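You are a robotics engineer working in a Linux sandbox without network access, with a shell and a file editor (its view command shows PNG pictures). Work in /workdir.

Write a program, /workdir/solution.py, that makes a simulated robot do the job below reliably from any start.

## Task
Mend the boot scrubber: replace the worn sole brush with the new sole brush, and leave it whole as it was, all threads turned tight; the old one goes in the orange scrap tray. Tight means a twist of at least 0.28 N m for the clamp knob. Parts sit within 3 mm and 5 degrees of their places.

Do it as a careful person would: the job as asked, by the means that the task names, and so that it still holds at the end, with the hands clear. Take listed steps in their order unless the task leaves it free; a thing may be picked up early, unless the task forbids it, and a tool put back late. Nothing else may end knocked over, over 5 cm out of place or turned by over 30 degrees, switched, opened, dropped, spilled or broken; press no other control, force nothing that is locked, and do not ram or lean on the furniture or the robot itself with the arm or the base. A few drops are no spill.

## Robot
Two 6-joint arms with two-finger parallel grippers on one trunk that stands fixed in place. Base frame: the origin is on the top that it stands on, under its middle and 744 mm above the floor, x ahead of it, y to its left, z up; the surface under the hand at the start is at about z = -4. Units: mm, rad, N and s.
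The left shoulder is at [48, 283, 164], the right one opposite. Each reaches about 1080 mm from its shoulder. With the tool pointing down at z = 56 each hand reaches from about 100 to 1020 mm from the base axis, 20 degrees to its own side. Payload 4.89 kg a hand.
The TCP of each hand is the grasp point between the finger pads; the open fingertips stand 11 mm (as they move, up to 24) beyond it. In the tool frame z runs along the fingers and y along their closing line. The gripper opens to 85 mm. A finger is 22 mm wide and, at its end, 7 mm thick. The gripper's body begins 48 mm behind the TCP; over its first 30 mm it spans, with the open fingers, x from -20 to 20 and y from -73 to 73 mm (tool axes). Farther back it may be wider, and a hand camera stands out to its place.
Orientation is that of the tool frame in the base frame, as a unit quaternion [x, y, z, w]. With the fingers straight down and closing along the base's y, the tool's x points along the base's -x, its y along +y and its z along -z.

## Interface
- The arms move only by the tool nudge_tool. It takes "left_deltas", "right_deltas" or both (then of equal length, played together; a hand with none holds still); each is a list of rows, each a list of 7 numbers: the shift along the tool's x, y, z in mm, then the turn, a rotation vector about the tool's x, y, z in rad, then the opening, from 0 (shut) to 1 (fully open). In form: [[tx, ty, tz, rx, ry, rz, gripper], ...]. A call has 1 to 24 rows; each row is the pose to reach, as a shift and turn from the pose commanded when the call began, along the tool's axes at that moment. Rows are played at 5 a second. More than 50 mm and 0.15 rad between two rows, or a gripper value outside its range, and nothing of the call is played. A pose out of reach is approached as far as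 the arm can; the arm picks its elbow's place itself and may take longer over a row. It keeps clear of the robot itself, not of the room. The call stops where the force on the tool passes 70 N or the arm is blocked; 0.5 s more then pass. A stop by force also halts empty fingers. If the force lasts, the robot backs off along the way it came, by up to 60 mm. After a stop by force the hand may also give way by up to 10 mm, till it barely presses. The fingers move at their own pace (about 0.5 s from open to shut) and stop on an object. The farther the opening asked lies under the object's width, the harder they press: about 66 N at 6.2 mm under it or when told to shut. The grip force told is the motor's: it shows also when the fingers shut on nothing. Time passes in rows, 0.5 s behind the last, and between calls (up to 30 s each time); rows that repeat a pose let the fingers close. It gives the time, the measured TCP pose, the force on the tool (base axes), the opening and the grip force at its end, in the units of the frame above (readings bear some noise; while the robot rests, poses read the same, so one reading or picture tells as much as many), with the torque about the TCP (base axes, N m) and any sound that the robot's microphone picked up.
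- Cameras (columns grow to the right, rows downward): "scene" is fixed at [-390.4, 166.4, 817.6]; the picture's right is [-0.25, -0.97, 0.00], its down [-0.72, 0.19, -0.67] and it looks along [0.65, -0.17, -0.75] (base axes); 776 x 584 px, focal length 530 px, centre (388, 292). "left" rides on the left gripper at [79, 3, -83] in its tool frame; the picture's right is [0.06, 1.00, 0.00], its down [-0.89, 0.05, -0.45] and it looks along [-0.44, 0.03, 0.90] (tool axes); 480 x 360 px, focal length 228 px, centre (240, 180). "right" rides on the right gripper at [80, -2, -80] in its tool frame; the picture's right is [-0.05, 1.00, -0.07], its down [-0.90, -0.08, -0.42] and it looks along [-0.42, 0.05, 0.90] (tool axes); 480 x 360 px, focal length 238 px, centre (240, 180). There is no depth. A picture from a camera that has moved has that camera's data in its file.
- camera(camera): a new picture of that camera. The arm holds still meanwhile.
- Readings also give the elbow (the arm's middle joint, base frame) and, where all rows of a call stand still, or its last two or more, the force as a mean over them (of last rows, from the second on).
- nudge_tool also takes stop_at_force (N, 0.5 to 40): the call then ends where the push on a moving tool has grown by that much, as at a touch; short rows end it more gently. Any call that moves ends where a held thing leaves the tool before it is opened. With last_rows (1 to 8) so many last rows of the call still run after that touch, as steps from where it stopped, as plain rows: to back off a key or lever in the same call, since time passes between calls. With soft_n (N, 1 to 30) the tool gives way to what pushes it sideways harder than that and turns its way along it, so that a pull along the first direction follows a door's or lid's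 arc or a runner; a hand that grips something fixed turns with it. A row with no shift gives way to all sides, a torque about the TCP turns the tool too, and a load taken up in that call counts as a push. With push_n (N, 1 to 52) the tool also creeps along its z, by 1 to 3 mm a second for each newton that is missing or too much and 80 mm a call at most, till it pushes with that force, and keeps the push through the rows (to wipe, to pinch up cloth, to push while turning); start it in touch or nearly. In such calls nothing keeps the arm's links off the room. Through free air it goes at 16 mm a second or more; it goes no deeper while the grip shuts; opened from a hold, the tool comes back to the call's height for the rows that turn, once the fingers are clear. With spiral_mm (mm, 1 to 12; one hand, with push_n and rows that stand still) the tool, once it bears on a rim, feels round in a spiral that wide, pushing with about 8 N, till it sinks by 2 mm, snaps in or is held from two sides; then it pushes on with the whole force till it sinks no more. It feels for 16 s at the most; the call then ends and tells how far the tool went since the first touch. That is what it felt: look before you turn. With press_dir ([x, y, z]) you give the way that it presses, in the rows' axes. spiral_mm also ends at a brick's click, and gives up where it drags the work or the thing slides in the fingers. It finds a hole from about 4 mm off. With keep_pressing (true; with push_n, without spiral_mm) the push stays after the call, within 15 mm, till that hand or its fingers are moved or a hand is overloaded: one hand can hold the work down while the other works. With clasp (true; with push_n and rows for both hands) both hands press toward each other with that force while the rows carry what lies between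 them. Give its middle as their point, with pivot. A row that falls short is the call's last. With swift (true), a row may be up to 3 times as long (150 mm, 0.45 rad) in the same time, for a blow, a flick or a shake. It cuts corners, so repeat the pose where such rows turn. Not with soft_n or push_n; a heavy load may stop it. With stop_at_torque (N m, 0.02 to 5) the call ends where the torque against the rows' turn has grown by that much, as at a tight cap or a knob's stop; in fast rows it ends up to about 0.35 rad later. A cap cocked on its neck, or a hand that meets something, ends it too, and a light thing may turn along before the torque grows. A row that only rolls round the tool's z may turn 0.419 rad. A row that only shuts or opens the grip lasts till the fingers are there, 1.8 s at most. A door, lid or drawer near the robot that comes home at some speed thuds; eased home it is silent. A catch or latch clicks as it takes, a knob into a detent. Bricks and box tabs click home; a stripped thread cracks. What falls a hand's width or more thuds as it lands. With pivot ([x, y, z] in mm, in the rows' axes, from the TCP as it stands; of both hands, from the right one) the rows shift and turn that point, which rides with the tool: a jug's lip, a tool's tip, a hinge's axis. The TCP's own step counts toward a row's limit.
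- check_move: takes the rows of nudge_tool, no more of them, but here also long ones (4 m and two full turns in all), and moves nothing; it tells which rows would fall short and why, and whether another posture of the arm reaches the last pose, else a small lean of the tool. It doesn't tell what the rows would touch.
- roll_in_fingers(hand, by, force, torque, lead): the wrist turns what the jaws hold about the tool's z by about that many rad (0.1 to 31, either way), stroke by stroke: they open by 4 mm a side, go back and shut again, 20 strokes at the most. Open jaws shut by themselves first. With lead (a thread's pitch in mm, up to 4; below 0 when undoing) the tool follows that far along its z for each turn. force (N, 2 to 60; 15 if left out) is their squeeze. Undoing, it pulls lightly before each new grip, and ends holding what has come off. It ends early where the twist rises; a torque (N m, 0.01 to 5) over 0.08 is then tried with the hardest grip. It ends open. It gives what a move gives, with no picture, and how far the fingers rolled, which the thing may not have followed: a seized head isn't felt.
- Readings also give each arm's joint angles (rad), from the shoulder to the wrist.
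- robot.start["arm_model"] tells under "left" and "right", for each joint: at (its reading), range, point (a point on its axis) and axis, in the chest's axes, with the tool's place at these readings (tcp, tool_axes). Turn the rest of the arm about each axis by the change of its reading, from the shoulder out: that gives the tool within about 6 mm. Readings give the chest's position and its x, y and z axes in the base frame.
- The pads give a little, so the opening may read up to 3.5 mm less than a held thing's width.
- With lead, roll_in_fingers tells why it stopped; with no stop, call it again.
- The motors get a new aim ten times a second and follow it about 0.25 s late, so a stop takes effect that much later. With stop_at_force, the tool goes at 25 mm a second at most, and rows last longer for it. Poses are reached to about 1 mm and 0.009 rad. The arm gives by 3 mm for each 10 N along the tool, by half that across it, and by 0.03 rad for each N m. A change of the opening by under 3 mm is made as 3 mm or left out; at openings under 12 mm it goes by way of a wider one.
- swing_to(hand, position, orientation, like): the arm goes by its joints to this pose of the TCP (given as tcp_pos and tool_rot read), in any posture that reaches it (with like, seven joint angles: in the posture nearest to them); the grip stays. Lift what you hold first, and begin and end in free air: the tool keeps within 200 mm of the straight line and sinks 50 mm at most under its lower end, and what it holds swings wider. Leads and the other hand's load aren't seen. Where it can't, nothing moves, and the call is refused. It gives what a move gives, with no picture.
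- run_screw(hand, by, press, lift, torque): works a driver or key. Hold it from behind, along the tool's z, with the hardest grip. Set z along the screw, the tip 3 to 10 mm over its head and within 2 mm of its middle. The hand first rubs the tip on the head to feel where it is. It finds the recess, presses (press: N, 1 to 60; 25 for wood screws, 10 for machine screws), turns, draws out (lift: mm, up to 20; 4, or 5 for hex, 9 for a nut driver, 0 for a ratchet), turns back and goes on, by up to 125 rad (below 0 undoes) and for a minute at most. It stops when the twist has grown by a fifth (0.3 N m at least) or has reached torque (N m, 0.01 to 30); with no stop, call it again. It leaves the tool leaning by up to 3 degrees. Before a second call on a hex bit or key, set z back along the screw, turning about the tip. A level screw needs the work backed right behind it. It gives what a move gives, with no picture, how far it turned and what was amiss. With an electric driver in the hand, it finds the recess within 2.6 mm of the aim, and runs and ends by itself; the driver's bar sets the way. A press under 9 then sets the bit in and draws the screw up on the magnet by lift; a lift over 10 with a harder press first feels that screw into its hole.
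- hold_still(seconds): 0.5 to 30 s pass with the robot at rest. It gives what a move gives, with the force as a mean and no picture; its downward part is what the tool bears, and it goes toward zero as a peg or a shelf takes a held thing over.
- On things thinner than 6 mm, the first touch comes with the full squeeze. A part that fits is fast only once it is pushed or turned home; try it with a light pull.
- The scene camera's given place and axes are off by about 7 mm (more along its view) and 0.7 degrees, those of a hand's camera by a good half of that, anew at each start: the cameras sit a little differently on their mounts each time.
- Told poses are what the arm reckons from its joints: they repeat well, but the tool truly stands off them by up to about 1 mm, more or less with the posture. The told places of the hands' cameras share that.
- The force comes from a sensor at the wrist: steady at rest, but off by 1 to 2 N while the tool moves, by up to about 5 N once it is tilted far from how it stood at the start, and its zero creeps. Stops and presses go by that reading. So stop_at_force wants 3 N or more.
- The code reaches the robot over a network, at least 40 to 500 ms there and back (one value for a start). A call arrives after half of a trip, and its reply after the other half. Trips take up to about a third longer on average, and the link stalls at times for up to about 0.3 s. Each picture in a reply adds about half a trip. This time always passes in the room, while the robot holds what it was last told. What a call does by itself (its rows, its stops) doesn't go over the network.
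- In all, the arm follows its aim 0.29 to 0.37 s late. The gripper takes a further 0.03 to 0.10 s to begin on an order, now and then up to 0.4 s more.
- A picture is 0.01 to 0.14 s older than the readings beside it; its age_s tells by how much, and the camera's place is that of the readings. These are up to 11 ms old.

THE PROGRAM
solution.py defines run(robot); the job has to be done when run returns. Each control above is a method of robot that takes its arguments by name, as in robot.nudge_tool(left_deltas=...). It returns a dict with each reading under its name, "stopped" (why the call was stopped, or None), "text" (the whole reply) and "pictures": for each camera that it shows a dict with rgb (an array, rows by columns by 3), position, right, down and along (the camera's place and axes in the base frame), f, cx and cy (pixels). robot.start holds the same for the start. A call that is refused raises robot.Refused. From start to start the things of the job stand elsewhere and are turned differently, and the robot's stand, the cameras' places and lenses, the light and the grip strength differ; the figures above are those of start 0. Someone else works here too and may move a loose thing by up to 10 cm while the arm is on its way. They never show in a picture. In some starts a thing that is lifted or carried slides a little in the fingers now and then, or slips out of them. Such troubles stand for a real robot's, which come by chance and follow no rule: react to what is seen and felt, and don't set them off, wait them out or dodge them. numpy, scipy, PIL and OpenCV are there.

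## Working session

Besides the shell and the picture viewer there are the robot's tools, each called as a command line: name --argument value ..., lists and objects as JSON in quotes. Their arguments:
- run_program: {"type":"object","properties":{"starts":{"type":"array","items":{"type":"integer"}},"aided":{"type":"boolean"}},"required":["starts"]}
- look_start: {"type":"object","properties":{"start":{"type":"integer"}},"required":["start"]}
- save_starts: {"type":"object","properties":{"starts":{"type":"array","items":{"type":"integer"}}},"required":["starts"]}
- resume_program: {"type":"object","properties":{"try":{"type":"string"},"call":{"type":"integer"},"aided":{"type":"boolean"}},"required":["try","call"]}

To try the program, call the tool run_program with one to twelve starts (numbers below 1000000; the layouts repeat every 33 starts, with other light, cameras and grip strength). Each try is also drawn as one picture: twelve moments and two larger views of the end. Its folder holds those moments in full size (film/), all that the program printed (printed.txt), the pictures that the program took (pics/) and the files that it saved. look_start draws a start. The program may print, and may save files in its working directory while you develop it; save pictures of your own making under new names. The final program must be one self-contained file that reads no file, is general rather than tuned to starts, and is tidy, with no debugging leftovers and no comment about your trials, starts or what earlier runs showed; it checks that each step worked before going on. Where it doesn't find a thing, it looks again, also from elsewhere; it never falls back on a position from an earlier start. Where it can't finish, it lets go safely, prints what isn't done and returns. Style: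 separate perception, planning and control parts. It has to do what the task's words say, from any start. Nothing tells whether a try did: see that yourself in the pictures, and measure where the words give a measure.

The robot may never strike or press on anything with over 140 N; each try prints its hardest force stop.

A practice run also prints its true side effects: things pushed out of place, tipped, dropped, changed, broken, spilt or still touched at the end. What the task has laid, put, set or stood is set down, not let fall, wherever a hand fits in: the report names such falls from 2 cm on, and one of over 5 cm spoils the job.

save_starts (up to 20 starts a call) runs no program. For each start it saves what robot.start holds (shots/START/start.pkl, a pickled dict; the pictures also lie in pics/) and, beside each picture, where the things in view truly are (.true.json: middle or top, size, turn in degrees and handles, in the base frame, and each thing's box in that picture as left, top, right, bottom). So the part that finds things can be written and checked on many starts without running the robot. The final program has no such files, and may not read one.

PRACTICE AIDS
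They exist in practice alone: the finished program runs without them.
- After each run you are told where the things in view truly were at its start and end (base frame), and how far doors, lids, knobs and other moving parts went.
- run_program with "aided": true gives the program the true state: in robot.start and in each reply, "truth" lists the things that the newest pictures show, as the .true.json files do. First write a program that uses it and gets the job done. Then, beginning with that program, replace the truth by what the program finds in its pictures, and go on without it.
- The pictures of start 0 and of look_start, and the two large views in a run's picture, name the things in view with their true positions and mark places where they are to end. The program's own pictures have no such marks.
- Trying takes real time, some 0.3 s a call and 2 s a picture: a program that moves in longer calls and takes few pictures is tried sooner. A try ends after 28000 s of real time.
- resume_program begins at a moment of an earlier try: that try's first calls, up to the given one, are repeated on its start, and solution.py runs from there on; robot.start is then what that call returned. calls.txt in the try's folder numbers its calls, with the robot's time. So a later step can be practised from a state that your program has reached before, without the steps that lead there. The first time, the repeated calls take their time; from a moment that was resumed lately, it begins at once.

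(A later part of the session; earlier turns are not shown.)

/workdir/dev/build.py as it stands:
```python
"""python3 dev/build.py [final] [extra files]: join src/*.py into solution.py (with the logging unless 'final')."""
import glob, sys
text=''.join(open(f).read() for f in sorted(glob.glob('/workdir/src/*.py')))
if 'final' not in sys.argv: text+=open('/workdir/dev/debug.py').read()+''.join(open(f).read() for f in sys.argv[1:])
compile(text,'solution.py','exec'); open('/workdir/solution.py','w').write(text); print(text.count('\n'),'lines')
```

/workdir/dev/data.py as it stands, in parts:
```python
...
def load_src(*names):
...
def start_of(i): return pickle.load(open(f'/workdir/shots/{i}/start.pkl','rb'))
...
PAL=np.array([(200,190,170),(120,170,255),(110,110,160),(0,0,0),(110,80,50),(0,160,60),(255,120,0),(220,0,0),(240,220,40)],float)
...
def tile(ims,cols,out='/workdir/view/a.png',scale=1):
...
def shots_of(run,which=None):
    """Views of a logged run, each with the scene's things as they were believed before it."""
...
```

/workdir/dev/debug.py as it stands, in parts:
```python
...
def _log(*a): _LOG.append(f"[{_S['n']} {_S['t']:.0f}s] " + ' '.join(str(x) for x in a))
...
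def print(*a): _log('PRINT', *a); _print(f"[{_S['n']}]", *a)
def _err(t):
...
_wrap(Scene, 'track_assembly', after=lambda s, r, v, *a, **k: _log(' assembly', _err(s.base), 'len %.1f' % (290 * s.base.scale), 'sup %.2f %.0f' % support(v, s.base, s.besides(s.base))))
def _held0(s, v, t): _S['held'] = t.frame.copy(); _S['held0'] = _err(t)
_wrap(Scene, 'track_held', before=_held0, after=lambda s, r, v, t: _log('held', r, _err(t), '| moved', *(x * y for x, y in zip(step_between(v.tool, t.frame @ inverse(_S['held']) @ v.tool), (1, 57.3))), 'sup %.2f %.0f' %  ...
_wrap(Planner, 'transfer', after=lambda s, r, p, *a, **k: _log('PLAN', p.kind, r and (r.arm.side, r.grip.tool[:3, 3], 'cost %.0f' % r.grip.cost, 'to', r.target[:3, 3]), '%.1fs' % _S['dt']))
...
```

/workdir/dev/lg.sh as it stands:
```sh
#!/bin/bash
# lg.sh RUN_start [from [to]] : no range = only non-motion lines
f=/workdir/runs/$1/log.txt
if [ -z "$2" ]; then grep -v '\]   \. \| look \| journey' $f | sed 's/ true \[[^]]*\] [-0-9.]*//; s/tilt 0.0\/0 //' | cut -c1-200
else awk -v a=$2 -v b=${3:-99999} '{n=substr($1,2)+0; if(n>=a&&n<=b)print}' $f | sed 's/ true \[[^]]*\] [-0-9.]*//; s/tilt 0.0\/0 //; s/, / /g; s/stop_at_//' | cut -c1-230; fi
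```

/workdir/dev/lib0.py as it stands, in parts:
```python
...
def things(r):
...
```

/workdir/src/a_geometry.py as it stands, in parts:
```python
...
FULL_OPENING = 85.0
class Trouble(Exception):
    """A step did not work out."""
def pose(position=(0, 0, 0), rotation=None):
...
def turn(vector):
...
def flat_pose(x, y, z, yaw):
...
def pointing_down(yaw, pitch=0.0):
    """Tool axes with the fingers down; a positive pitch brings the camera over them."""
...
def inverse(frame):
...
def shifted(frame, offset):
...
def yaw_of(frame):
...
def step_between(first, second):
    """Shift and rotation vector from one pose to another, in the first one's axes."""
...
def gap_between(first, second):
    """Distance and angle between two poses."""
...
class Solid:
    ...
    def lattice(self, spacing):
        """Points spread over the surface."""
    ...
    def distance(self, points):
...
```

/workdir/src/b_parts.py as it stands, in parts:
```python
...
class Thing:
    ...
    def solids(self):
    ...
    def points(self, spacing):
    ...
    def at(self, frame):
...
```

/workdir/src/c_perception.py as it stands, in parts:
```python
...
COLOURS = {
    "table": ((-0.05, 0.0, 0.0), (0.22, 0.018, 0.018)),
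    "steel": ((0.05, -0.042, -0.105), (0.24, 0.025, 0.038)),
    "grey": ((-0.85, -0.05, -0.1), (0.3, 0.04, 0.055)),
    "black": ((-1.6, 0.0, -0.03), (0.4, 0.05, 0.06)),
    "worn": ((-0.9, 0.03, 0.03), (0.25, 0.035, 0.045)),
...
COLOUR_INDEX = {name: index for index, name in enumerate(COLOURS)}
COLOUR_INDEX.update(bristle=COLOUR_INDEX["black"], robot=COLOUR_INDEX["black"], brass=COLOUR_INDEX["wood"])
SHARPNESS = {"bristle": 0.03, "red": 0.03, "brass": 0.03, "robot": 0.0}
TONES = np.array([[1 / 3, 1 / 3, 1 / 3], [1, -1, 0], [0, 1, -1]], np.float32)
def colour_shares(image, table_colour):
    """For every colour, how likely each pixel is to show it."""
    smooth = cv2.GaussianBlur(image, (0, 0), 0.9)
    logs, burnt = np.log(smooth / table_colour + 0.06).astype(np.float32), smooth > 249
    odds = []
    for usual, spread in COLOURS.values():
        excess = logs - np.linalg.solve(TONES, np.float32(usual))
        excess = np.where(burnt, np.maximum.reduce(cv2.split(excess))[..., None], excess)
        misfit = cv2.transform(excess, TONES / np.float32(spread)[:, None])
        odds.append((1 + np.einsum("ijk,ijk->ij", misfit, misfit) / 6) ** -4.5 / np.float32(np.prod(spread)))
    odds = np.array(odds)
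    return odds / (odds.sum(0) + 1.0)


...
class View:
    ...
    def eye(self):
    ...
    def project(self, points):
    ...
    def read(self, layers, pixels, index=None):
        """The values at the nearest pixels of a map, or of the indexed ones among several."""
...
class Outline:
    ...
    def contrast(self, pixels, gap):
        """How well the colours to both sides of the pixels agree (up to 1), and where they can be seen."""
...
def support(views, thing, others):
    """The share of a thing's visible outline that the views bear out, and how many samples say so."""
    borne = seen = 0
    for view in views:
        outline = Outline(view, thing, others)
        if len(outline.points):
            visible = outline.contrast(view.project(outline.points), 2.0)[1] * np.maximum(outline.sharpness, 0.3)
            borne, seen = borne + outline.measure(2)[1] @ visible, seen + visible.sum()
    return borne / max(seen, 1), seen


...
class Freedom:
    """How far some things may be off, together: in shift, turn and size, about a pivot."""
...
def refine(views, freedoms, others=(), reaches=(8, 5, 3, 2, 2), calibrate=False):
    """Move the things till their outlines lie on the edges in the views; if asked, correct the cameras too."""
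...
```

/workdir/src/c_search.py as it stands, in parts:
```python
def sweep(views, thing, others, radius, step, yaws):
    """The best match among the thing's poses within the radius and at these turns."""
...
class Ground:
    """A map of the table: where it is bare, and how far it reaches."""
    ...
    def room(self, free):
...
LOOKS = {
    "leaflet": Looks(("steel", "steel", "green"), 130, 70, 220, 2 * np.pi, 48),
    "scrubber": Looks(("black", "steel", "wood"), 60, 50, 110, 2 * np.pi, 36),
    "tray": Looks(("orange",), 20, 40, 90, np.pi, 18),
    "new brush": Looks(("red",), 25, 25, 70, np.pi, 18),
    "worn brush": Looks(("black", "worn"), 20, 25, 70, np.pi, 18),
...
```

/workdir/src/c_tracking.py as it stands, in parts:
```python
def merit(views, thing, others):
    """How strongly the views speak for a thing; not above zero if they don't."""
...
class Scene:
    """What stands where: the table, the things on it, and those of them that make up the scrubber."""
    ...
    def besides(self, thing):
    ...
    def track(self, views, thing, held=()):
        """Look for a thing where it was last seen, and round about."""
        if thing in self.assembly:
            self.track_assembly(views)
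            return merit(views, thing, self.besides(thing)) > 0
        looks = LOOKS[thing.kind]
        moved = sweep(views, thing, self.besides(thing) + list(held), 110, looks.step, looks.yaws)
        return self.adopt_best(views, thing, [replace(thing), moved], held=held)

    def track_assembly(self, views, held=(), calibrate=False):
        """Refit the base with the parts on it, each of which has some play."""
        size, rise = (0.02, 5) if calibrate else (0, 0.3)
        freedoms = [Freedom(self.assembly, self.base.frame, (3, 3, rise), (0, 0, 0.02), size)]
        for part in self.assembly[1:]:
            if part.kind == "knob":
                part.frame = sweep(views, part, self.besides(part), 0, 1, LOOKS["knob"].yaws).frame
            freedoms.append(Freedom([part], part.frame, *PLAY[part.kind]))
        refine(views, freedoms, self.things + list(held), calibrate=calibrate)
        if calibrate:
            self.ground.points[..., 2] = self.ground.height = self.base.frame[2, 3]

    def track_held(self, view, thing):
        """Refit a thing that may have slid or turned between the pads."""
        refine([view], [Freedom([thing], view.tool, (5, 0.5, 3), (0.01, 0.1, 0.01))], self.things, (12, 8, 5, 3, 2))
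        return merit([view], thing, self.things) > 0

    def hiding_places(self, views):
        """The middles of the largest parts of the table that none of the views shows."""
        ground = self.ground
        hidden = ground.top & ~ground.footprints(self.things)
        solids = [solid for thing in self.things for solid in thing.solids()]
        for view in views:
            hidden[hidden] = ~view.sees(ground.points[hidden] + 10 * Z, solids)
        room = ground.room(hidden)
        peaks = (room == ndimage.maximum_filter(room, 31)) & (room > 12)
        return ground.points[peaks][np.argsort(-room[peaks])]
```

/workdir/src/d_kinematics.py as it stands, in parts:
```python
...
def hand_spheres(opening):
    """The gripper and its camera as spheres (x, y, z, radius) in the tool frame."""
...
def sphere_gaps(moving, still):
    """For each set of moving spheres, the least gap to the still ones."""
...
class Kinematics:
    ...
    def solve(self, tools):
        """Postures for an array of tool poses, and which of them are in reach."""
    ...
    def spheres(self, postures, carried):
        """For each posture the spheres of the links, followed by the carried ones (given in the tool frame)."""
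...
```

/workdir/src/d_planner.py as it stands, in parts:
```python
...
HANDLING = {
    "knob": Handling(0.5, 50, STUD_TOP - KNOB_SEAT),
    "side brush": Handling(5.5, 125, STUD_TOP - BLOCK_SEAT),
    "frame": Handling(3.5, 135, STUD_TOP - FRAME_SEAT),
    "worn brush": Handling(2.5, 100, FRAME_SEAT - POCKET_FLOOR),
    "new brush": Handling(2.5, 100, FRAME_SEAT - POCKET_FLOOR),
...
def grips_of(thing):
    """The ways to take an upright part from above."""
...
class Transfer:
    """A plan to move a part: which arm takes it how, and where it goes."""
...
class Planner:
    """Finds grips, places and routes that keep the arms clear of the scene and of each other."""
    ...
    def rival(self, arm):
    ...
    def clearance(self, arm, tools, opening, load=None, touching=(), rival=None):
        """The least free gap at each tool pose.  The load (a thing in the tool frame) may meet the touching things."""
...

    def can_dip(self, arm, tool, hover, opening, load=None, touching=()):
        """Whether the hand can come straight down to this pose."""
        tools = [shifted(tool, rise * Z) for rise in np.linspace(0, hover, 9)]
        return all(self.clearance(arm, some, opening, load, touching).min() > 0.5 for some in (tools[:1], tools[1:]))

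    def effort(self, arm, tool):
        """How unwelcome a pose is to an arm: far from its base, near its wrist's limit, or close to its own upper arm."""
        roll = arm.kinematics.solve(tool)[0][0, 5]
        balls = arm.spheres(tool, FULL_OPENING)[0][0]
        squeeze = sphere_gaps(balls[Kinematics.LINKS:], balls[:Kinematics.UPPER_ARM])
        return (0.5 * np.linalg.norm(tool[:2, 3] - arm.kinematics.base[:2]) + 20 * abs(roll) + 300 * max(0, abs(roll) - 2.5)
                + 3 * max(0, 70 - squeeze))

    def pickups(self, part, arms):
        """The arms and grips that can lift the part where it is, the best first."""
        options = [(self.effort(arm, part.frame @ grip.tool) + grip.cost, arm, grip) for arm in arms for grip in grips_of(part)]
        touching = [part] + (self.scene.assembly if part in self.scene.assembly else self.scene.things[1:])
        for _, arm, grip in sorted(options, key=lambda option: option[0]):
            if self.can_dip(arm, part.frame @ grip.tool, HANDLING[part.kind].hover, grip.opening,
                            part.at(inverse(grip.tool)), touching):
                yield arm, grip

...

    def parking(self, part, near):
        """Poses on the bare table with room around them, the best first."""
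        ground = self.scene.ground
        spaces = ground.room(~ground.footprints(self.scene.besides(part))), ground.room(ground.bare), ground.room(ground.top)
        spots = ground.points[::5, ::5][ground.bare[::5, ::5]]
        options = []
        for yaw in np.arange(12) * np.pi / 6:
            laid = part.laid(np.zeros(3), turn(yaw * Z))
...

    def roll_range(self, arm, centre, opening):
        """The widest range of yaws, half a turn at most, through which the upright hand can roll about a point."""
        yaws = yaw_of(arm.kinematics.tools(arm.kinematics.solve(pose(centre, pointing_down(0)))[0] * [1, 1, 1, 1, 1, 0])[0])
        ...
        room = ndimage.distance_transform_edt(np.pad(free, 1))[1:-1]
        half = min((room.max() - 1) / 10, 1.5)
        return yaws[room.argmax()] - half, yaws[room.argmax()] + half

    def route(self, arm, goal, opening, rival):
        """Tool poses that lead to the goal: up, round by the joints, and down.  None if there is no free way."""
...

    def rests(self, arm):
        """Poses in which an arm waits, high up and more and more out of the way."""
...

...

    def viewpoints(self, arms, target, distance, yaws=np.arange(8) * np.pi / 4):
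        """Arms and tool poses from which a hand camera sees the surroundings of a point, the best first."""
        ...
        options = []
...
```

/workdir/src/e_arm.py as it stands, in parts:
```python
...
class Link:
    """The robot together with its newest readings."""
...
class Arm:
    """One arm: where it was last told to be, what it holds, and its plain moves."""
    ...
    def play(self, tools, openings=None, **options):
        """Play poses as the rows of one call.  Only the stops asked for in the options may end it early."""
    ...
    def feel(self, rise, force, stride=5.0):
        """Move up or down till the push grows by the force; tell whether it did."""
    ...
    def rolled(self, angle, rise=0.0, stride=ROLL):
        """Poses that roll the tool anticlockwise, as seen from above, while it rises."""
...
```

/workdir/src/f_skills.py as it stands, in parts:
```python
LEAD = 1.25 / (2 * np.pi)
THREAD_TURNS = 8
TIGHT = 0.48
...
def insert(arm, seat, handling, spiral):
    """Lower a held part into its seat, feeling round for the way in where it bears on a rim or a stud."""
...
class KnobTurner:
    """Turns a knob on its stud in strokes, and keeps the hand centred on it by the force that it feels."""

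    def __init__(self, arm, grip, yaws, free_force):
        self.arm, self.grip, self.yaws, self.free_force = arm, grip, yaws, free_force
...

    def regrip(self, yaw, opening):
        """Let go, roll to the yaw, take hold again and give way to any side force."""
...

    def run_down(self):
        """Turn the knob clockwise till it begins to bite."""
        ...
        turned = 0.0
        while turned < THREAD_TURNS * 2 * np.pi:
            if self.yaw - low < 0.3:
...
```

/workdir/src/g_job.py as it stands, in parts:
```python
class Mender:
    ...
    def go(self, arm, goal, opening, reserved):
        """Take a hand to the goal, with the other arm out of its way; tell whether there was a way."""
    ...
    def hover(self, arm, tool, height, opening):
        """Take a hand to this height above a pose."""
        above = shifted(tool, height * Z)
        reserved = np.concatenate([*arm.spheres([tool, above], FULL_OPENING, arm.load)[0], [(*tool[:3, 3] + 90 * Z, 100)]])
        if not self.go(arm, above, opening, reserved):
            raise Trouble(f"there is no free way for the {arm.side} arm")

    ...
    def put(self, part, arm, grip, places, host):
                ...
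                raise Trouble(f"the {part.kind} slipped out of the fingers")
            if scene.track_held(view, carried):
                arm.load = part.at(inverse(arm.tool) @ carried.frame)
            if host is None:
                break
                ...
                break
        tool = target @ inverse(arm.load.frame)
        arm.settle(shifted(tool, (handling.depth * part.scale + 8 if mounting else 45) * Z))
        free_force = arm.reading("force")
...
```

View /workdir/view/a.png

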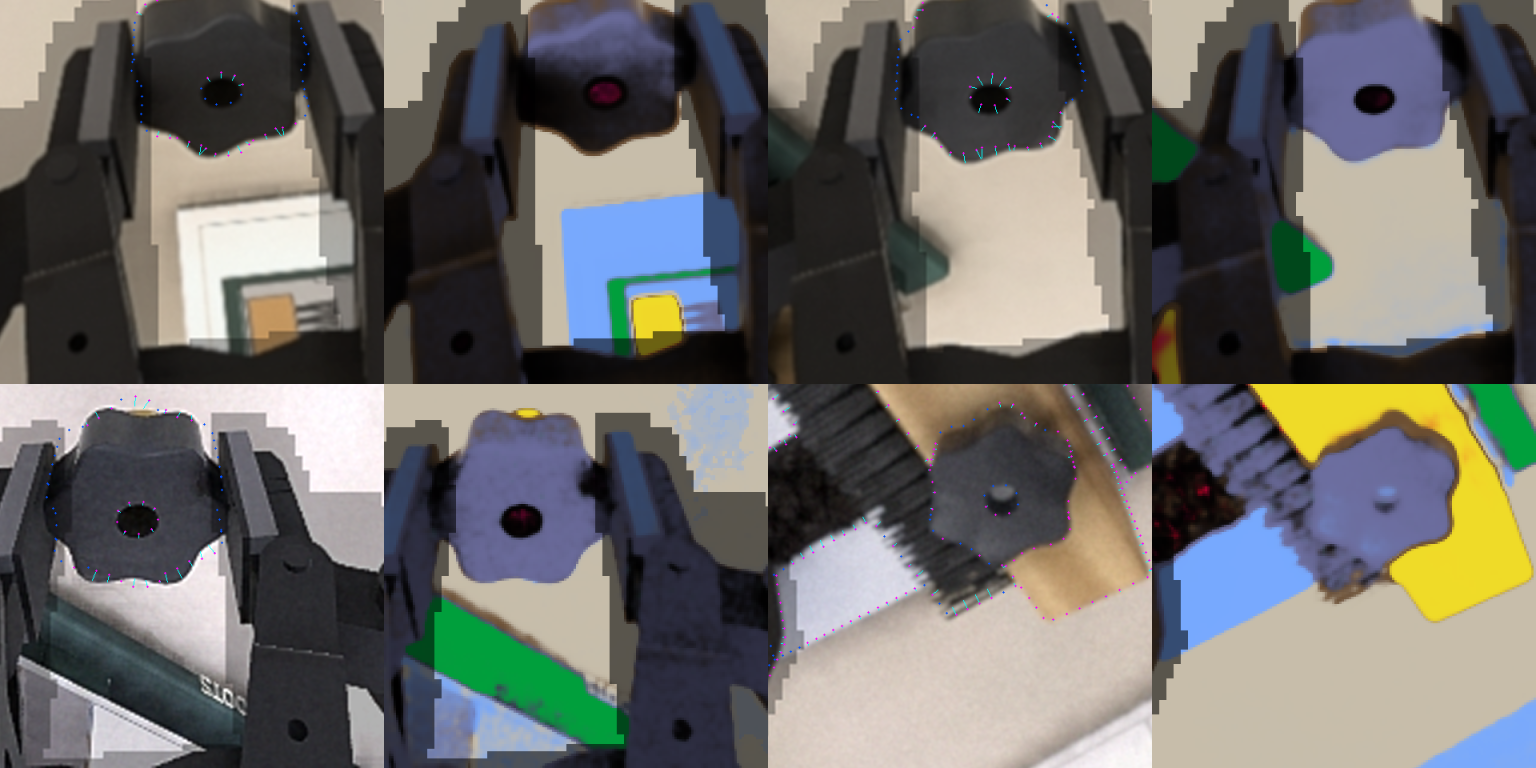

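```bash
cd /workdir && cat > dev/ed.py <<'E'
def sub(path, *pairs):
    p='/workdir/src/'+path if not path.startswith('/') else path; s=open(p).read()
    for a,b in zip(pairs[::2],pairs[1::2]):
        assert s.count(a)==1,(path,s.count(a),a[:80]); s=s.replace(a,b)
    open(p,'w').write(s)
def between(path,a,b,new):
    """replace from the start of a up to (not including) b (None: end of file)"""
    p='/workdir/src/'+path; s=open(p).read(); assert s.count(a)==1,(path,s.count(a),a)
    i=s.index(a); j=len(s) if b is None else s.index(b,i+1); open(p,'w').write(s[:i]+new+s[j:])
E
python3 - <<'E'
import sys; sys.path.insert(0,'dev')
from ed import *
sub('c_perception.py',
'''SHARPNESS = {''','''DARK = np.isin(list(COLOURS), ("grey", "black", "worn"))
KINSHIP = np.float32(np.maximum(np.eye(len(COLOURS)), 0.7 * np.outer(DARK, DARK)))
SHARPNESS = {''',
'''    """For every colour, how likely each pixel is to show it."""''','''    """For every colour, how likely each pixel is to show it.  The light can make one dark colour look like another."""''',
'''    return odds / (odds.sum(0) + 1.0)''','''    return np.tensordot(KINSHIP, odds / (odds.sum(0) + 1.0), 1)''',
'''            visible = outline.contrast(view.project(outline.points), 2.0)[1] * np.maximum(outline.sharpness, 0.3)
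''','''            telling = np.maximum(outline.sharpness, 0.3) * (1 - KINSHIP[outline.inner, outline.outer])
            visible = outline.contrast(view.project(outline.points), 2.0)[1] * telling
''')
sub('c_tracking.py',
'''            return merit(views, thing, self.besides(thing)) > 0
''','''            return sum(merit(views, part, self.besides(part)) for part in self.assembly) > 0
''')
between('c_tracking.py','    def track_held(','    def hiding_places','''    def track_held(self, view, thing):
        """Refit a thing that may have slid or turned between the pads; a small change is not believed."""
        knob = thing.kind == "knob"
        guess = sweep([view], thing, self.things, 0, 1, LOOKS["knob"].yaws) if knob else replace(thing)
        refine([view], [Freedom([guess], view.tool, (3, 0.5, 4), (0.01, 0.05, 0.2 if knob else 0.01))], self.things,
               (12, 8, 5, 3, 2))
        change = np.linalg.norm(guess.middle - thing.middle) + 60 * np.linalg.norm(guess.frame[:3, 2] - thing.frame[:3, 2])
        return guess if change > 4.5 and merit([view], guess, self.things) > 0 else thing

''')
between('d_planner.py','    def can_dip(','    def effort','''    def reserved(self, arm, tool, height, load):
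        """The room that an arm needs to come down on a pose from this height."""
        return np.concatenate([*arm.spheres([tool, shifted(tool, height * Z)], FULL_OPENING, load)[0],
                               [(*tool[:3, 3] + 90 * Z, 100)]])

    def can_dip(self, arm, tool, height, opening, load, touching):
        """Whether the hand can come straight down to this pose, and the other arm can keep out of its way."""
        tools = [shifted(tool, rise * Z) for rise in np.linspace(0, height, 9)]
        return (all(self.clearance(arm, some, opening, load, touching).min() > 0.5 for some in (tools[:1], tools[1:]))
                and any(self.rests(self.rival(arm), self.reserved(arm, tool, height, load))))

''')
between('d_planner.py','    def pickups(','    def parking','''    def pickups(self, arm, part):
        """The grips with which the arm can lift the part where it is, the best first."""
        touching = [part] + (self.scene.assembly if part in self.scene.assembly else self.scene.things[1:])
        for grip in sorted(grips_of(part), key=lambda grip: grip.cost + self.effort(arm, part.frame @ grip.tool)):
            if self.can_dip(arm, part.frame @ grip.tool, HANDLING[part.kind].hover, grip.opening,
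                            part.at(inverse(grip.tool)), touching):
                yield grip

    def delivery(self, arm, part, grip, targets, touching):
        """The first of the targets to which the arm can bring the part with this grip."""
        things, self.scene.things = self.scene.things, self.scene.besides(part)
        reached = arm.kinematics.solve([target @ grip.tool for target in targets])[1]
        found = next((target for target in itertools.compress(targets, reached) if self.can_dip(
            arm, target @ grip.tool, HANDLING[part.kind].hover, grip.opening - 4, part.at(inverse(grip.tool)), [part, *touching])), None)
        self.scene.things = things
        return found

    def transfer(self, part, targets, touching=()):
        """The easiest way to move the part to one of the targets; None if there is none."""
        options = []
        for arm in self.arms:
            for grip in self.pickups(arm, part):
                target = self.delivery(arm, part, grip, targets, touching)
                if target is not None:
                    cost = grip.cost + sum(self.effort(arm, frame @ grip.tool) for frame in (part.frame, target))
                    options.append((cost + gap_between(part.frame, target)[0], Transfer(arm, grip, target)))
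                    break
        return min(options, key=lambda option: option[0])[1] if options else None

''')
sub('d_planner.py','half a turn at most, through','through','The widest range of yaws, through','The widest range of yaws through','half = min((room.max() - 1) / 10, 1.5)','half = (room.max() - 1) / 10')
between('d_planner.py','    def rests(','    def viewpoints','''    def rests(self, arm, reserved):
        """Where an arm can wait clear of the reserved spheres: as it is, or high up and turned more and more away."""
        base, sign = arm.kinematics.base, arm.kinematics.sign
        aside = [pose(np.append(base[:2], 400) + turn(bearing * Z) @ (300 * X), pointing_down(bearing - sign * np.pi / 2))
                 for bearing in sign * np.array([-0.2, 0.3, 0.8, 1.3, 1.8])]
        for rest in [arm.aim, *aside]:
            body = arm.spheres(rest, arm.opening, arm.load)[0][0]
            if sphere_gaps(body, reserved) > 40 and (
                    rest is arm.aim or self.clearance(arm, [rest], FULL_OPENING, arm.load).min() > self.TRAVEL_GAP):
                yield rest, body

    def journey(self, arm, goal, opening, reserved):
        """Routes for the other arm, which has to stay out of the reserved spheres, and then for this one."""
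        other = self.rival(arm)
        for rest, waiting in self.rests(other, reserved):
            aside = [] if rest is other.aim else self.route(other, rest, other.opening, arm.body())
            legs = None if aside is None else self.route(arm, goal, opening, waiting)
            if legs is not None:
                return aside, legs
        return None

''')
between('g_job.py','        above = shifted(tool, height * Z)','            raise Trouble(f"there is no free way','''        if not self.go(arm, shifted(tool, height * Z), opening, self.planner.reserved(arm, tool, height, arm.load)):
''')
sub('g_job.py','''            if scene.track_held(view, carried):
                arm.load = part.at(inverse(arm.tool) @ carried.frame)
''','''            carried = scene.track_held(view, carried)
            arm.load = part.at(inverse(arm.tool) @ carried.frame)
''',
'''        tool = target @ inverse(arm.load.frame)
''','''        if part.kind == "knob":
            target = flat_pose(*target[:3, 3], yaw_of(carried.frame))
        tool = target @ inverse(arm.load.frame)
''')
between('f_skills.py','    def regrip(','    def run_down','''    def regrip(self, yaw, opening, sink=0.0):
        """Let go, roll to the yaw, take hold again and give way to any side force."""
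        arm = self.arm
        back = [shifted(tool, -sink * Z) for tool in [arm.aim] + arm.rolled(yaw - self.yaw)]
        reply = arm.play(back + back[-1:] * 4, [self.grip.opening - 4] * (len(back) + 1) + [opening] * 3)
        if abs(arm.width - self.grip.width) > 6:
            raise Trouble("the knob is not between the fingers")
        push = (reply[f"{arm.side}_mean force"] - self.free_force) * (1, 1, 0)
        if np.linalg.norm(push) > 3.5:
            arm.play([shifted(arm.aim, np.clip(0.12 * push, -1.5, 1.5))])

    def undo(self):
        """Turn the knob anticlockwise till it follows a light pull."""
        arm, (low, high) = self.arm, self.yaws
        turned = 0.0
        while turned < 2 * THREAD_ANGLE:
            stubborn = turned == 0 or turned > THREAD_ANGLE
            angle = high - low if turned else min(high - low, 1.0)
            self.regrip(low, 0.0 if stubborn else self.light, self.PULL * (turned > 0))
            stroke = arm.rolled(angle, LEAD * angle + self.PULL / 2, Arm.ROLL if turned else 0.2)
            reply = arm.play(stroke + [shifted(stroke[-1], self.PULL / 2 * Z)] * 3)
            turned += angle
            if self.free_force[2] - reply[f"{arm.side}_mean force"][2] < 3:
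                pulled = arm.aim
                if not arm.feel(4, 4, stride=2.0):
                    return
                arm.play([pulled])
        raise Trouble("a knob does not come off its stud")

''')
sub('f_skills.py','THREAD_TURNS = 8','THREAD_ANGLE = 8 * 2 * np.pi','turned < THREAD_TURNS * 2 * np.pi','turned < THREAD_ANGLE',
'''by the force that it feels."""
''','''by the force that it feels."""
    PULL = 3.0
''')
sub('/workdir/dev/debug.py',"def _held0(s, v, t): _S['held'] = t.frame.copy(); _S['held0'] = _err(t)\n","",
"""before=_held0, after=lambda s, r, v, t: _log('held', r, _err(t), '| moved', *(x * y for x, y in zip(step_between(v.tool, t.frame @ inverse(_S['held']) @ v.tool), (1, 57.3))), 'sup %.2f %.0f' % support([v], t, s.things), '| before', _S['held0'].split('true')[0]))""",
"""after=lambda s, r, v, t: _log('held', _err(t).split('true')[0], *(('SLID', (r.middle - t.middle) @ v.tool[:3, :3], _err(r), 'sup %.2f %.0f' % support([v], r, s.things)) if r is not t else ())))""")
E
python3 dev/build.py
```

```text
1576 lines
```

run_program --starts '[1,2,5,6]' --aided true

```text
start 1: the program ran to its end; ended at 337 s after 142 calls; force stops 0; side effects: none; picture: runs/022_start1/film.png
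truly, at the start (base frame, mm): scrubber base middle [283.0, -62.0, 63.0], turned -105.0 degrees; new sole brush middle [320.0, -336.0, 17.0], turned -8.0 degrees; scraper frame middle [283.0, -62.0, 42.0], turned -105.0 degrees; side brush middle [306.0, 27.0, 69.0], turned -105.0 degrees; side brush middle [260.0, -150.0, 69.0], turned 75.0 degrees; clamp knob middle [311.0, 45.0, 125.0], turned 71.0 degrees; clamp knob middle [255.0, -169.0, 125.0], turned 100.0 degrees; worn sole brush middle [283.0, -62.0, 30.0], turned -105.0 degrees; orange scrap tray top [468.0, 198.0, 0.0], turned -92.0 degrees; scrubber leaflet middle [617.0, -165.0, 135.0], turned -94.0 degrees; scrap tray middle [468.0, 198.0, 13.0], turned -92.0 degrees
truly, at the end (base frame, mm): scrubber base middle [283.0, -62.0, 63.0], turned -104.0 degrees; new sole brush middle [320.0, -336.0, 17.0], turned -8.0 degrees; scraper frame middle [376.0, 424.0, 14.0], turned 180.0 degrees; side brush middle [99.0, 151.0, 38.0], turned -120.0 degrees; side brush middle [324.0, -499.0, 38.0], turned 90.0 degrees; clamp knob middle [248.0, 202.0, 9.0], turned 71.0 degrees; clamp knob middle [76.0, -149.0, 9.0], turned 126.0 degrees; orange scrap tray top [468.0, 198.0, 0.0], turned -92.0 degrees; scrap tray middle [468.0, 198.0, 13.0], turned -92.0 degrees; folded t-shirt middle [202.0, 847.0, 48.0], turned -90.0 degrees; folded t-shirt middle [204.0, 854.0, 27.0], turned -89.0 degrees; folded t-shirt middle [192.0, 847.0, 7.0], turned -91.0 degrees
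[142] Trouble: no hand can move the worn brush.
[142] Not done: no hand can move the worn brush.

start 2: the program ran to its end; ended at 499 s after 200 calls; force stops 0; side effects: bs frame is still touched; picture: runs/022_start2/film.png
truly, at the start (base frame, mm): scrubber base middle [252.0, -19.0, 58.0], turned -79.0 degrees; new sole brush middle [362.0, -215.0, 17.0], turned -161.0 degrees; scraper frame middle [252.0, -19.0, 39.0], turned -79.0 degrees; side brush middle [237.0, 61.0, 64.0], turned -79.0 degrees; side brush middle [268.0, -99.0, 64.0], turned 101.0 degrees; clamp knob middle [233.0, 78.0, 113.0], turned -79.0 degrees; clamp knob middle [271.0, -116.0, 113.0], turned -79.0 degrees; worn sole brush middle [252.0, -19.0, 29.0], turned -79.0 degrees; scrubber leaflet middle [528.0, -5.0, 139.0], turned -73.0 degrees
truly, at the end (base frame, mm): scrubber base middle [253.0, -20.0, 58.0], turned -77.0 degrees; new sole brush middle [253.0, -20.0, 29.0], turned 102.0 degrees; scraper frame middle [252.0, -19.0, 42.0], turned -77.0 degrees; side brush middle [299.0, 450.0, 36.0], turned -90.0 degrees; clamp knob middle [76.0, 150.0, 10.0], turned -153.0 degrees; clamp knob middle [99.0, -125.0, 10.0], turned -141.0 degrees; worn sole brush middle [272.0, 247.0, 22.0], turned 18.0 degrees; orange scrap tray top [272.0, 246.0, 3.0], turned -72.0 degrees; scrap tray middle [272.0, 246.0, 17.0], turned -72.0 degrees; scrubber leaflet middle [528.0, -5.0, 139.0], turned -73.0 degrees
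[200] Trouble: the frame did not go into its place.
[200] Not done: the frame did not go into its place.

start 5: the program ran to its end; ended at 381 s after 160 calls; force stops 0; side effects: none; picture: runs/022_start5/film.png
truly, at the start (base frame, mm): scrubber base middle [277.0, -145.0, 58.0], turned -90.0 degrees; new sole brush middle [231.0, -397.0, 14.0], turned -105.0 degrees; scraper frame middle [277.0, -145.0, 38.0], turned -90.0 degrees; side brush middle [277.0, -58.0, 64.0], turned -90.0 degrees; side brush middle [277.0, -233.0, 64.0], turned 90.0 degrees; clamp knob middle [277.0, -39.0, 116.0], turned 28.0 degrees; clamp knob middle [276.0, -251.0, 117.0], turned -116.0 degrees; worn sole brush middle [277.0, -145.0, 26.0], turned -90.0 degrees; orange scrap tray top [269.0, 191.0, -2.0], turned -97.0 degrees; scrubber leaflet middle [610.0, -199.0, 117.0], turned -89.0 degrees
truly, at the end (base frame, mm): scrubber base middle [277.0, -145.0, 58.0], turned -90.0 degrees; new sole brush middle [231.0, -397.0, 14.0], turned -105.0 degrees; scraper frame middle [448.0, 374.0, 11.0], turned -180.0 degrees; side brush middle [523.0, 124.0, 34.0], turned -89.0 degrees; side brush middle [375.0, -525.0, 34.0], turned 90.0 degrees; clamp knob middle [96.0, -126.0, 6.0], turned -3.0 degrees; clamp knob middle [397.0, -375.0, 6.0], turned -143.0 degrees; worn sole brush middle [273.0, 204.0, 18.0], turned -8.0 degrees; orange scrap tray top [270.0, 196.0, -2.0], turned -97.0 degrees; scrap tray middle [270.0, 196.0, 11.0], turned -97.0 degrees
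[160] Trouble: no hand can move the new brush.
[160] Not done: no hand can move the new brush.

start 6: the program ran to its end; ended at 449 s after 156 calls; force stops 0; side effects: none; picture: runs/022_start6/film.png
truly, at the start (base frame, mm): scrubber base middle [259.0, -138.0, 63.0], turned -120.0 degrees; new sole brush middle [256.0, -428.0, 18.0], turned 120.0 degrees; scraper frame middle [259.0, -138.0, 42.0], turned -120.0 degrees; side brush middle [303.0, -62.0, 68.0], turned -120.0 degrees; side brush middle [216.0, -215.0, 68.0], turned 60.0 degrees; clamp knob middle [312.0, -46.0, 123.0], turned 25.0 degrees; clamp knob middle [207.0, -230.0, 121.0], turned -120.0 degrees; worn sole brush middle [259.0, -138.0, 30.0], turned -120.0 degrees; orange scrap tray top [274.0, 140.0, 2.0], turned -87.0 degrees; scrubber leaflet middle [586.0, -139.0, 124.0], turned -93.0 degrees
truly, at the end (base frame, mm): scrubber base middle [259.0, -138.0, 63.0], turned -120.0 degrees; new sole brush middle [256.0, -428.0, 18.0], turned 120.0 degrees; scraper frame middle [350.0, 350.0, 15.0], turned -180.0 degrees; side brush middle [525.0, 200.0, 39.0], turned -90.0 degrees; side brush middle [400.0, -400.0, 39.0], turned 30.0 degrees; clamp knob middle [400.0, -250.0, 10.0], turned -23.0 degrees; clamp knob middle [50.0, -151.0, 10.0], turned 123.0 degrees; worn sole brush middle [273.0, 137.0, 22.0], turned -177.0 degrees; orange scrap tray top [274.0, 140.0, 2.0], turned -87.0 degrees; scrap tray middle [274.0, 140.0, 16.0], turned -87.0 degrees; folded t-shirt middle [258.0, 738.0, 50.0], turned -95.0 degrees; folded t-shirt middle [261.0, 745.0, 29.0], turned -94.0 degrees; folded t-shirt middle [248.0, 740.0, 9.0], turned -97.0 degrees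; scrubber leaflet middle [586.0, -139.0, 124.0], turned -93.0 degrees
[156] Trouble: no hand can move the new brush.
[156] Not done: no hand can move the new brush.
```

```bash
cd /workdir && dev/lg.sh 022_start2 | tail -32 | cut -c1-170; dev/lg.sh 022_start2 168 | grep -v journey
```

```text
[94 262s]  assembly base err [0.3 0.1 1.2] yaw -0.0 len 270.6 sup 1.00 123
[94 262s] track True side brush err [ 0.6 -0.1  0.3] yaw 0.2 sup 0.99 81
[102 277s] held side brush err [-0.1  0.2  0. ] yaw 0.3 tilt 0.2/1 
[110 288s] track True side brush err [ 1.  -0.5  0.9] yaw 0.0 sup 0.95 94
[110 288s] PLAN side brush ('left', array([ 0. ,  0. , 84.6]), 'cost 0', 'to', array([300. , 466.3,  -0.3])) 0.2s
[112 292s]  assembly base err [ 0.3 -0.2  1.4] yaw -0.0 len 270.6 sup 0.96 113
[112 292s] track True side brush err [0.1 0.7 0.5] yaw -0.2 sup 0.98 61
[121 307s] held side brush err [1.  0.8 0.6] yaw -0.1 tilt 0.3/0 
[127 316s] track True side brush err [1.2 0.1 1. ] yaw -0.1 sup 0.95 76
[127 316s] PLAN frame ('right', array([  0. , -63.9,  32.2]), 'cost 0', 'to', array([ 550. , -375. ,   -0.3])) 0.2s
[129 321s]  assembly base err [ 0.3 -0.2  1.8] yaw -0.0 len 270.6 sup 0.91 102
[129 321s] track True frame err [ 0.5 -1.9  2.8] yaw -0.0 sup 0.87 212
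[139 346s] held frame err [ 1.6 -0.1  3.1] yaw 0.0 tilt 0.4/1 
[147 357s] track True frame err [2.  0.  1.2] yaw 0.0 sup 0.95 247
[147 357s] PLAN worn brush ('left', array([ 5.2,  0. , 25.6]), 'cost 0', 'to', array([272.9, 245.2,   3.5])) 0.1s
[149 362s]  assembly base err [0.5 0.6 1. ] yaw -0.0 len 270.6 sup 0.81 201
[149 362s] track True worn brush err [ 0.5  0.4 -1.5] yaw -0.0 tilt 0.1/0 sup 0.95 75
[156 375s] held worn brush err [-0.1 -0.5 -0.4] yaw 0.5 tilt 0.1/0 
[156 375s] track True tray err [-1.1  1.4 -0.5] yaw -0.0 sup 0.77 75
[162 384s] track True worn brush err [ 0.4  0.2 -1.7] yaw -0.2 sup 0.96 75
[162 384s] PLAN new brush ('right', array([ 5.2,  0. , 25.6]), 'cost 0', 'to', array([252.5, -18.4,  10.7])) 0.1s
[165 392s] track True new brush err [0.2 0.2 0.4] yaw 0.2 sup 0.91 112
[173 406s] held new brush err [-0.  -0.5 -0. ] yaw 0.3 tilt 0.2/0 
[173 406s]  assembly base err [0.9 0.3 0.6] yaw 0.0 tilt 0.1/0 len 270.6 sup 0.61 195
[182 425s]  assembly base err [0.9 0.4 0.3] yaw -0.0 tilt 0.4/0 len 270.6 sup 0.87 212
[182 425s] track True new brush err [ 0.2  0.6 -1.2] yaw -0.1 tilt 0.6/0 sup 0.94 112
[182 425s] PLAN frame ('right', array([  0. , -63.9,  32.2]), 'cost 0', 'to', array([252.9, -18.6,  23.5])) 0.3s
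[184 429s] track True frame err [-1.2  0.7  1.8] yaw 0.0 sup 0.91 212
[192 445s] held frame err [-0.6  0.8  3.1] yaw -0.1 tilt 0.2/1 
[192 445s]  assembly base err [0.9 0.7 0.3] yaw -0.2 tilt 1.3/0 len 270.6 sup 0.29 195
[200 499s] PRINT Trouble: the frame did not go into its place.
[200 499s] PRINT Not done: the frame did not go into its place.
[168 396s]   . r 1 [-0.  -0.6  0.8] rz 0.00 g 62  -> [367.3 -213.6 60.9] F [-0.1 0.1 0.1] T [-0.02 0.0 0.01] w 62.0 0.0 
[169 398s]   . r 8 [-9.   0.  35.1] rz 0.00 g 62 {'force': 7} -> [367.4 -213.5 25.0] F [-0.3 0.3 0.5] T [-0.05 -0.04 0.01] w 62.0 0.2 
[170 400s]   . r 2 [0. 0. 0.] rz 0.00 g 0  -> [367.3 -213.4 25.3] F [-0.61 0.14 0.89] T [0.0 -0.08 -0.01] w 48.8 89.5 
[171 402s]   . r 4 [ 24.7   0.  -96.9] rz 0.00 g 0  -> [367.2 -212.9 125.0] F [-0.5 -0.1 -1.9] T [0.0 -0.02 -0.02] w 48.8 90.0 
[172 406s]   . r 16 [ 46.3 216.3   0.5] rz 1.66 g 0  -> [252.0 -23.6 135.9] F [0.3 -0.7 -0.2] T [0.05 0.03 0.01] w 48.8 89.5 
[173 406s] look right
[173 406s] held new brush err [-0.  -0.5 -0. ] yaw 0.3 tilt 0.2/0 
[173 406s]  assembly base err [0.9 0.3 0.6] yaw 0.0 tilt 0.1/0 len 270.6 sup 0.61 195
[174 408s]   . r 3 [-19.7   1.8  75.9] rz 0.00 g 0  -> [254.5 -24.5 56.7] F [-0.3 -0.5 0.0] T [0.03 -0.06 0.02] w 48.8 89.1 
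[175 408s]   . r 1 [ 0.9 -0.5 -0.5] rz 0.00 g 0  -> [253.9 -23.7 57.5] F [0.0 -0.7 -0.2] T [0.06 -0.03 0.02] w 48.8 89.3 
[176 410s]   . r 3 [-3.3  0.  13.1] rz 0.00 g 0 {'force': 9.5} -> [254.3 -23.7 49.8] F [0.2 -0.8 -0.3] T [0.07 0.03 0.03] w 48.8 89.2 stopped in row 3 (right hand): the force on t
[177 414s]   . r 2 [0. 0. 0.] rz 0.00 g 0 {'push_n': 9.5 'spiral_mm': 6} -> [253.3 -22.6 42.9] F [-0.7 -2.24 6.46] T [0.21 -0.02 0.02] w 48.8 89.7 stopped in row 2 (right hand): it sank and be the right tool went since the first t
[178 416s]   . r 8 [-4.9  0.1 14.2] rz 0.00 g 0 {'force': 7.5} -> [253.3 -22.6 42.9] F [-0.8 -1.4 1.5] T [0.13 -0.1 -0.02] w 48.8 89.4 stopped in row 3 (right hand): the force on t
[179 422s]   . r 2 [0. 0. 0.] rz 0.00 g 0 {'push_n': 9.5 'spiral_mm': 6} -> [253.8 -25.6 36.2] F [-1.32 -1.25 6.74] T [0.23 -0.02 0.03] w 48.8 89.5 stopped in row 2 (right hand): it sank and be the right tool went since the first 
[180 424s]   . r 2 [0. 0. 0.] rz 0.00 g 58  -> [253.8 -25.6 36.2] F [-0.08 -0.49 0.59] T [0.06 -0.03 -0.01] w 57.7 0.2 
[181 425s]   . r 4 [ 26.9  -0.4 -96.3] rz 0.00 g 58  -> [253.7 -26.0 136.2] F [-0.2 -0.8 0.4] T [0.08 -0.03 -0.02] w 57.7 0.0 
[182 425s] look right
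[182 425s]  assembly base err [0.9 0.4 0.3] yaw -0.0 tilt 0.4/0 len 270.6 sup 0.87 212
[182 425s] track True new brush err [ 0.2  0.6 -1.2] yaw -0.1 tilt 0.6/0 sup 0.94 112
[182 425s] PLAN frame ('right' array([  0.  -63.9  32.2]) 'cost 0' 'to' array([252.9 -18.6  23.5])) 0.3s
[183 429s]   . r 13 [-436.4  213.4 -155.4] rz -1.37 g 85  -> [550.3 -439.5 167.4] F [-0.3 0.4 0.3] T [-0.08 -0.04 -0.02] w 85.0 0.0 
[184 429s] look right
[184 429s] track True frame err [-1.2  0.7  1.8] yaw 0.0 sup 0.91 212
[185 432s]   . r 4 [  2.9   0.9 102.7] rz 0.00 g 16  -> [547.8 -438.1 64.8] F [-0.3 0.1 0.4] T [-0.04 -0.06 0.0] w 15.6 0.0 
[186 433s]   . r 1 [-0.  -0.1  0.1] rz -0.00 g 16  -> [547.8 -438.2 65.2] F [0.1 -0.1 0.6] T [0.01 0.0 0.01] w 15.6 0.1 
[187 435s]   . r 7 [ 0.   0.  31.5] rz 0.00 g 16 {'force': 7} -> [547.7 -438.0 33.1] F [-0.2 0.3 0.8] T [-0.06 -0.04 0.02] w 15.6 0.2 
[188 436s]   . r 2 [0. 0. 0.] rz 0.00 g 0  -> [547.7 -437.9 33.3] F [-0.44 0.2 1.34] T [-0.1 -0.28 0.04] w 2.7 85.8 
[189 438s]   . r 5 [   0.    0. -135.] rz 0.00 g 0  -> [547.2 -438.9 168.7] F [-0.7 -0.1 -2.7] T [-0.16 -0.11 -0.03] w 2.7 86.1 
[190 444s]   . r 21 [357.5 407.6 -37.6] rz 1.38 g 0  -> [189.8 -30.4 206.7] F [-0.2 -0.2 -2.0] T [-0.02 0.1 -0.01] w 2.7 85.4 
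[191 445s]   . r 1 [ 0.  0. 15.] rz 0.00 g 0  -> [190.7 -30.3 191.6] F [-0.2 0.3 -1.9] T [-0.06 0.11 0.02] w 2.7 86.4 
[192 445s] look right
[192 445s] held frame err [-0.6  0.8  3.1] yaw -0.1 tilt 0.2/1 
[192 445s]  assembly base err [0.9 0.7 0.3] yaw -0.2 tilt 1.3/0 len 270.6 sup 0.29 195
[193 447s]   . r 2 [ 0.1 -0.5 33.6] rz 0.00 g 0  -> [190.4 -30.1 157.8] F [-0.6 0.3 -1.8] T [-0.08 0.05 0.02] w 2.7 86.1 
[194 448s]   . r 19 [ 0.   0.  94.3] rz 0.00 g 0 {'force': 10.5} -> [190.1 -30.0 151.1] F [-1.1 -0.2 -2.9] T [-0.12 0.13 0.05] w 2.7 85.9 stopped in row 4 (right hand): the force on t
[195 461s]   . r 2 [0. 0. 0.] rz 0.00 g 0 {'push_n': 10.5 'spiral_mm': 6} -> [190.0 -30.4 70.8] F [-0.69 0.13 -1.89] T [-0.01 0.13 0.03] w 2.7 86.3 
[196 462s]   . r 2 [ 0.  -0.   7.1] rz 0.00 g 0 {'force': 10.5} -> [189.8 -30.2 65.4] F [-4.5 0.2 2.0] T [-0.4 0.08 0.07] w 2.7 85.3 
[197 463s]   . r 9 [ 0. -0. 16.] rz 0.00 g 0 {'force': 8.5} -> [189.8 -30.2 63.5] F [-1.3 0.8 -1.3] T [-0.14 0.13 0.04] w 2.7 85.6 stopped in row 4 (right hand): the force on t
[198 481s]   . r 2 [0. 0. 0.] rz 0.00 g 0 {'push_n': 10.5 'spiral_mm': 6} -> [190.3 -33.1 62.4] F [-0.02 0.6 5.41] T [-0.18 0.22 -0.25] w 2.7 85.9  the right tool went since the first touch: [0.6 -2.8 -0.7]
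[199 482s]   . r 8 [-0.2 -0.3 14.7] rz 0.00 g 0 {'force': 8.5} -> [190.3 -33.1 62.4] F [-4.3 0.8 -1.3] T [-0.13 0.16 -0.29] w 2.7 85.4 stopped in row 3 (right hand): the force on t
[200 499s]   . r 2 [0. 0. 0.] rz 0.00 g 0 {'push_n': 10.5 'spiral_mm': 6} -> [188.6 -32.1 61.7] F [-1.3 0.07 5.09] T [0.48 0.48 0.02] w 2.7 85.7  the right tool went since the first touch: [-1.9 1.0 -0.9]
[200 499s] PRINT Trouble: the frame did not go into its place.
[200 499s] PRINT Not done: the frame did not go into its place.
```

```bash
cd /workdir && cat >> dev/data.py <<'E'
def planning_of(run,k=-1):
    """Scene, arms and planner as they were at a picture of a logged run."""
    import sol, types
    recs=pickle.load(open(f'/workdir/runs/{run}/views.pkl','rb')); r=recs[k]
    views=[s.view for s in shots_of(run,[x['n'] for x in recs[:4]])]
    sc=sol.Scene.__new__(sol.Scene); sc.ground=sol.Ground(views,sol.TABLE_HEIGHT)
    sc.things=[sol.Thing(k,sol.pose(F[:3,3],sol.Rotation.from_matrix(F[:3,:3]).as_matrix()),s) for k,F,s,_ in r['things']]; sc.assembly=[t for t,x in zip(sc.things,r['things']) if x[3]]
    sc.base=next(t for t in sc.things if t.kind=='base'); sc.ground.points[...,2]=sc.ground.height=sc.base.frame[2,3]
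    link=sol.Link(types.SimpleNamespace(start=start_of(0))); arms=[sol.Arm(link,s) for s in sol.SIDES]
    for a,T in zip(arms,r['tools']): set_arm(a,T)
    return sc,arms,sol.Planner(sc,arms)
def set_arm(a,T):
    import sol
    a.aim=T; a.link.readings[a.side+'_tcp_pos']=T[:3,3]; a.link.readings[a.side+'_tool_rot']=sol.Rotation.from_matrix(T[:3,:3]).as_quat()
def why(pl,arm,tools,opening,load=None,touching=()):
    import sol
    K=arm.kinematics; balls,reached=arm.spheres(tools,opening,load); bare=K.LINKS+len(sol.hand_spheres(opening))
    g={'reach':np.where(reached,99,-99).min(),'rival':(sol.sphere_gaps(balls,pl.rival(arm).body()[:K.COLUMN])-25).min(),
       'own':(sol.sphere_gaps(balls[:,K.FOREARM:bare],balls[:,:K.UPPER_ARM])-28).min(),'ownload':(sol.sphere_gaps(balls[:,K.LINKS:],balls[:,:K.FOREARM])-10).min()}
    balls[:,:K.LINKS,3]+=10; balls=balls[:,K.COLUMN:]; bare-=K.COLUMN; gr=pl.scene.ground
    g['wall']=(gr.wall-10-balls[...,:3]@gr.backward-balls[...,3]).min(); g['table']=(balls[...,2]-balls[...,3]-gr.height)[:,:bare].min()
    for i,t in enumerate(pl.scene.things):
        near=balls[:,:bare] if t in touching else balls
        g[f'{t.kind}{i}']=min((s.distance(near[...,:3])-near[...,3]).min() for s in t.solids())
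    return {k:round(float(v),1) for k,v in g.items() if v<3}
def map_of(sc,extra=(),k=0.6):
    import sol
    g=sc.ground; im=np.where(g.bare[...,None],(225,220,205),np.where(g.top[...,None],(170,170,170),(90,90,90))).astype(np.uint8)
    im=cv2.resize(im,None,fx=5*k,fy=5*k,interpolation=cv2.INTER_NEAREST)
    for t in list(sc.things)+list(extra):
        for s in sorted(t.solids(),key=lambda s:s.frame[2,3]):
            p=(s.lattice(8)[:,1::-1]-g.points[0,0,1::-1])*k
            cv2.fillConvexPoly(im,cv2.convexHull(np.int32(p)),PAL[sol.COLOUR_INDEX[s.colour]].tolist())
    return im[::-1,::-1][int(200*k):int(1150*k),int(150*k):int(1750*k)].copy()
E
cat > dev/t9.py <<'E'
import sys; sys.path.insert(0,'dev')
from data import *
globals().update(load_src())
ims=[]
for run,kind in (('022_start1','worn brush'),('022_start5','new brush'),('022_start6','new brush')):
    sc,arms,pl=planning_of(run); part=next(t for t in sc.things if t.kind==kind); print(run)
    ims.append(map_of(sc,k=0.4))
    for a in arms:
        for g in grips_of(part)[:8]:
            T=part.frame@g.tool
            print(' ',a.side,round(g.cost),why(pl,a,[shifted(T,r*Z) for r in np.linspace(0,100,9)],g.opening,part.at(inverse(g.tool)),sc.things[1:]),len(list(pl.rests(pl.rival(a),pl.reserved(a,T,100,None)))),end=';')
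        print()
tile(ims,3)
E
python3 dev/t9.py
```

```text
022_start1
  left 0 {} 6;  left 100 {'base2': -0.6} 6;  left 100 {'base2': -6.0} 4;  left 200 {'base2': -19.2} 6;  left 0 {} 6;  left 100 {'base2': -0.6} 6;  left 100 {'base2': -6.0} 6;  left 200 {'base2': -19.2} 6;
  right 0 {} 6;  right 100 {'base2': -0.6} 6;  right 100 {'base2': -6.0} 6;  right 200 {'base2': -19.2} 6;  right 0 {} 6;  right 100 {'base2': -0.6} 6;  right 100 {'base2': -6.0} 6;  right 200 {'base2': -19.2} 6;
022_start5
  left 0 {} 0;  left 100 {} 0;  left 100 {} 0;  left 200 {'reach': -99.0, 'rival': -1.6} 0;  left 0 {'reach': -99.0, 'rival': -1.6} 0;  left 100 {} 0;  left 100 {'reach': -99.0, 'rival': -13.9, 'table': 2.1, 'mast0': -22.9, 'new brush3': -9.4} 0;  left 200 {} 0;
  right 0 {'reach': -99.0, 'own': -30.9} 6;  right 100 {'reach': -99.0, 'own': -49.1, 'ownload': -31.1, 'mast0': -24.5} 6;  right 100 {'reach': -99.0, 'own': 2.5} 6;  right 200 {'reach': -99.0, 'own': -88.1, 'ownload': -70.1, 'mast0': -64.8} 6;  right 0 {'reach': -99.0, 'own': -88.1, 'ownload': -70.1, 'mast0': -64.8} 6;  right 100 {'reach': -99.0, 'own': -49.1, 'ownload': -31.1, 'mast0': -24.5} 6;  right 100 {'reach': -99.0, 'own': -99.4, 'ownload': -81.4} 6;  right 200 {'reach': -99.0, 'own': -30.9} 6;
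022_start6
  left 0 {'reach': -99.0} 0;  left 100 {} 0;  left 100 {'reach': -99.0, 'table': -4.1, 'new brush3': -4.4} 0;  left 200 {} 0;  left 0 {'reach': -99.0} 0;  left 100 {'reach': -99.0} 0;  left 100 {'reach': -99.0} 0;  left 200 {'reach': -99.0} 0;
  right 0 {'reach': -99.0, 'own': -38.9, 'ownload': -20.9} 6;  right 100 {'reach': -99.0, 'own': -56.8, 'ownload': -38.8, 'mast0': -26.0} 6;  right 100 {'own': -11.5, 'ownload': -11.6} 6;  right 200 {'reach': -99.0, 'own': -64.3, 'ownload': -36.3} 6;  right 0 {'reach': -99.0, 'own': -64.3} 6;  right 100 {'reach': -99.0, 'own': -29.1, 'ownload': 1.6, 'mast0': -26.0} 6;  right 100 {'reach': -99.0, 'own': -101.5} 6;  right 200 {'reach': -99.0, 'ownload': -7.5} 6;
```

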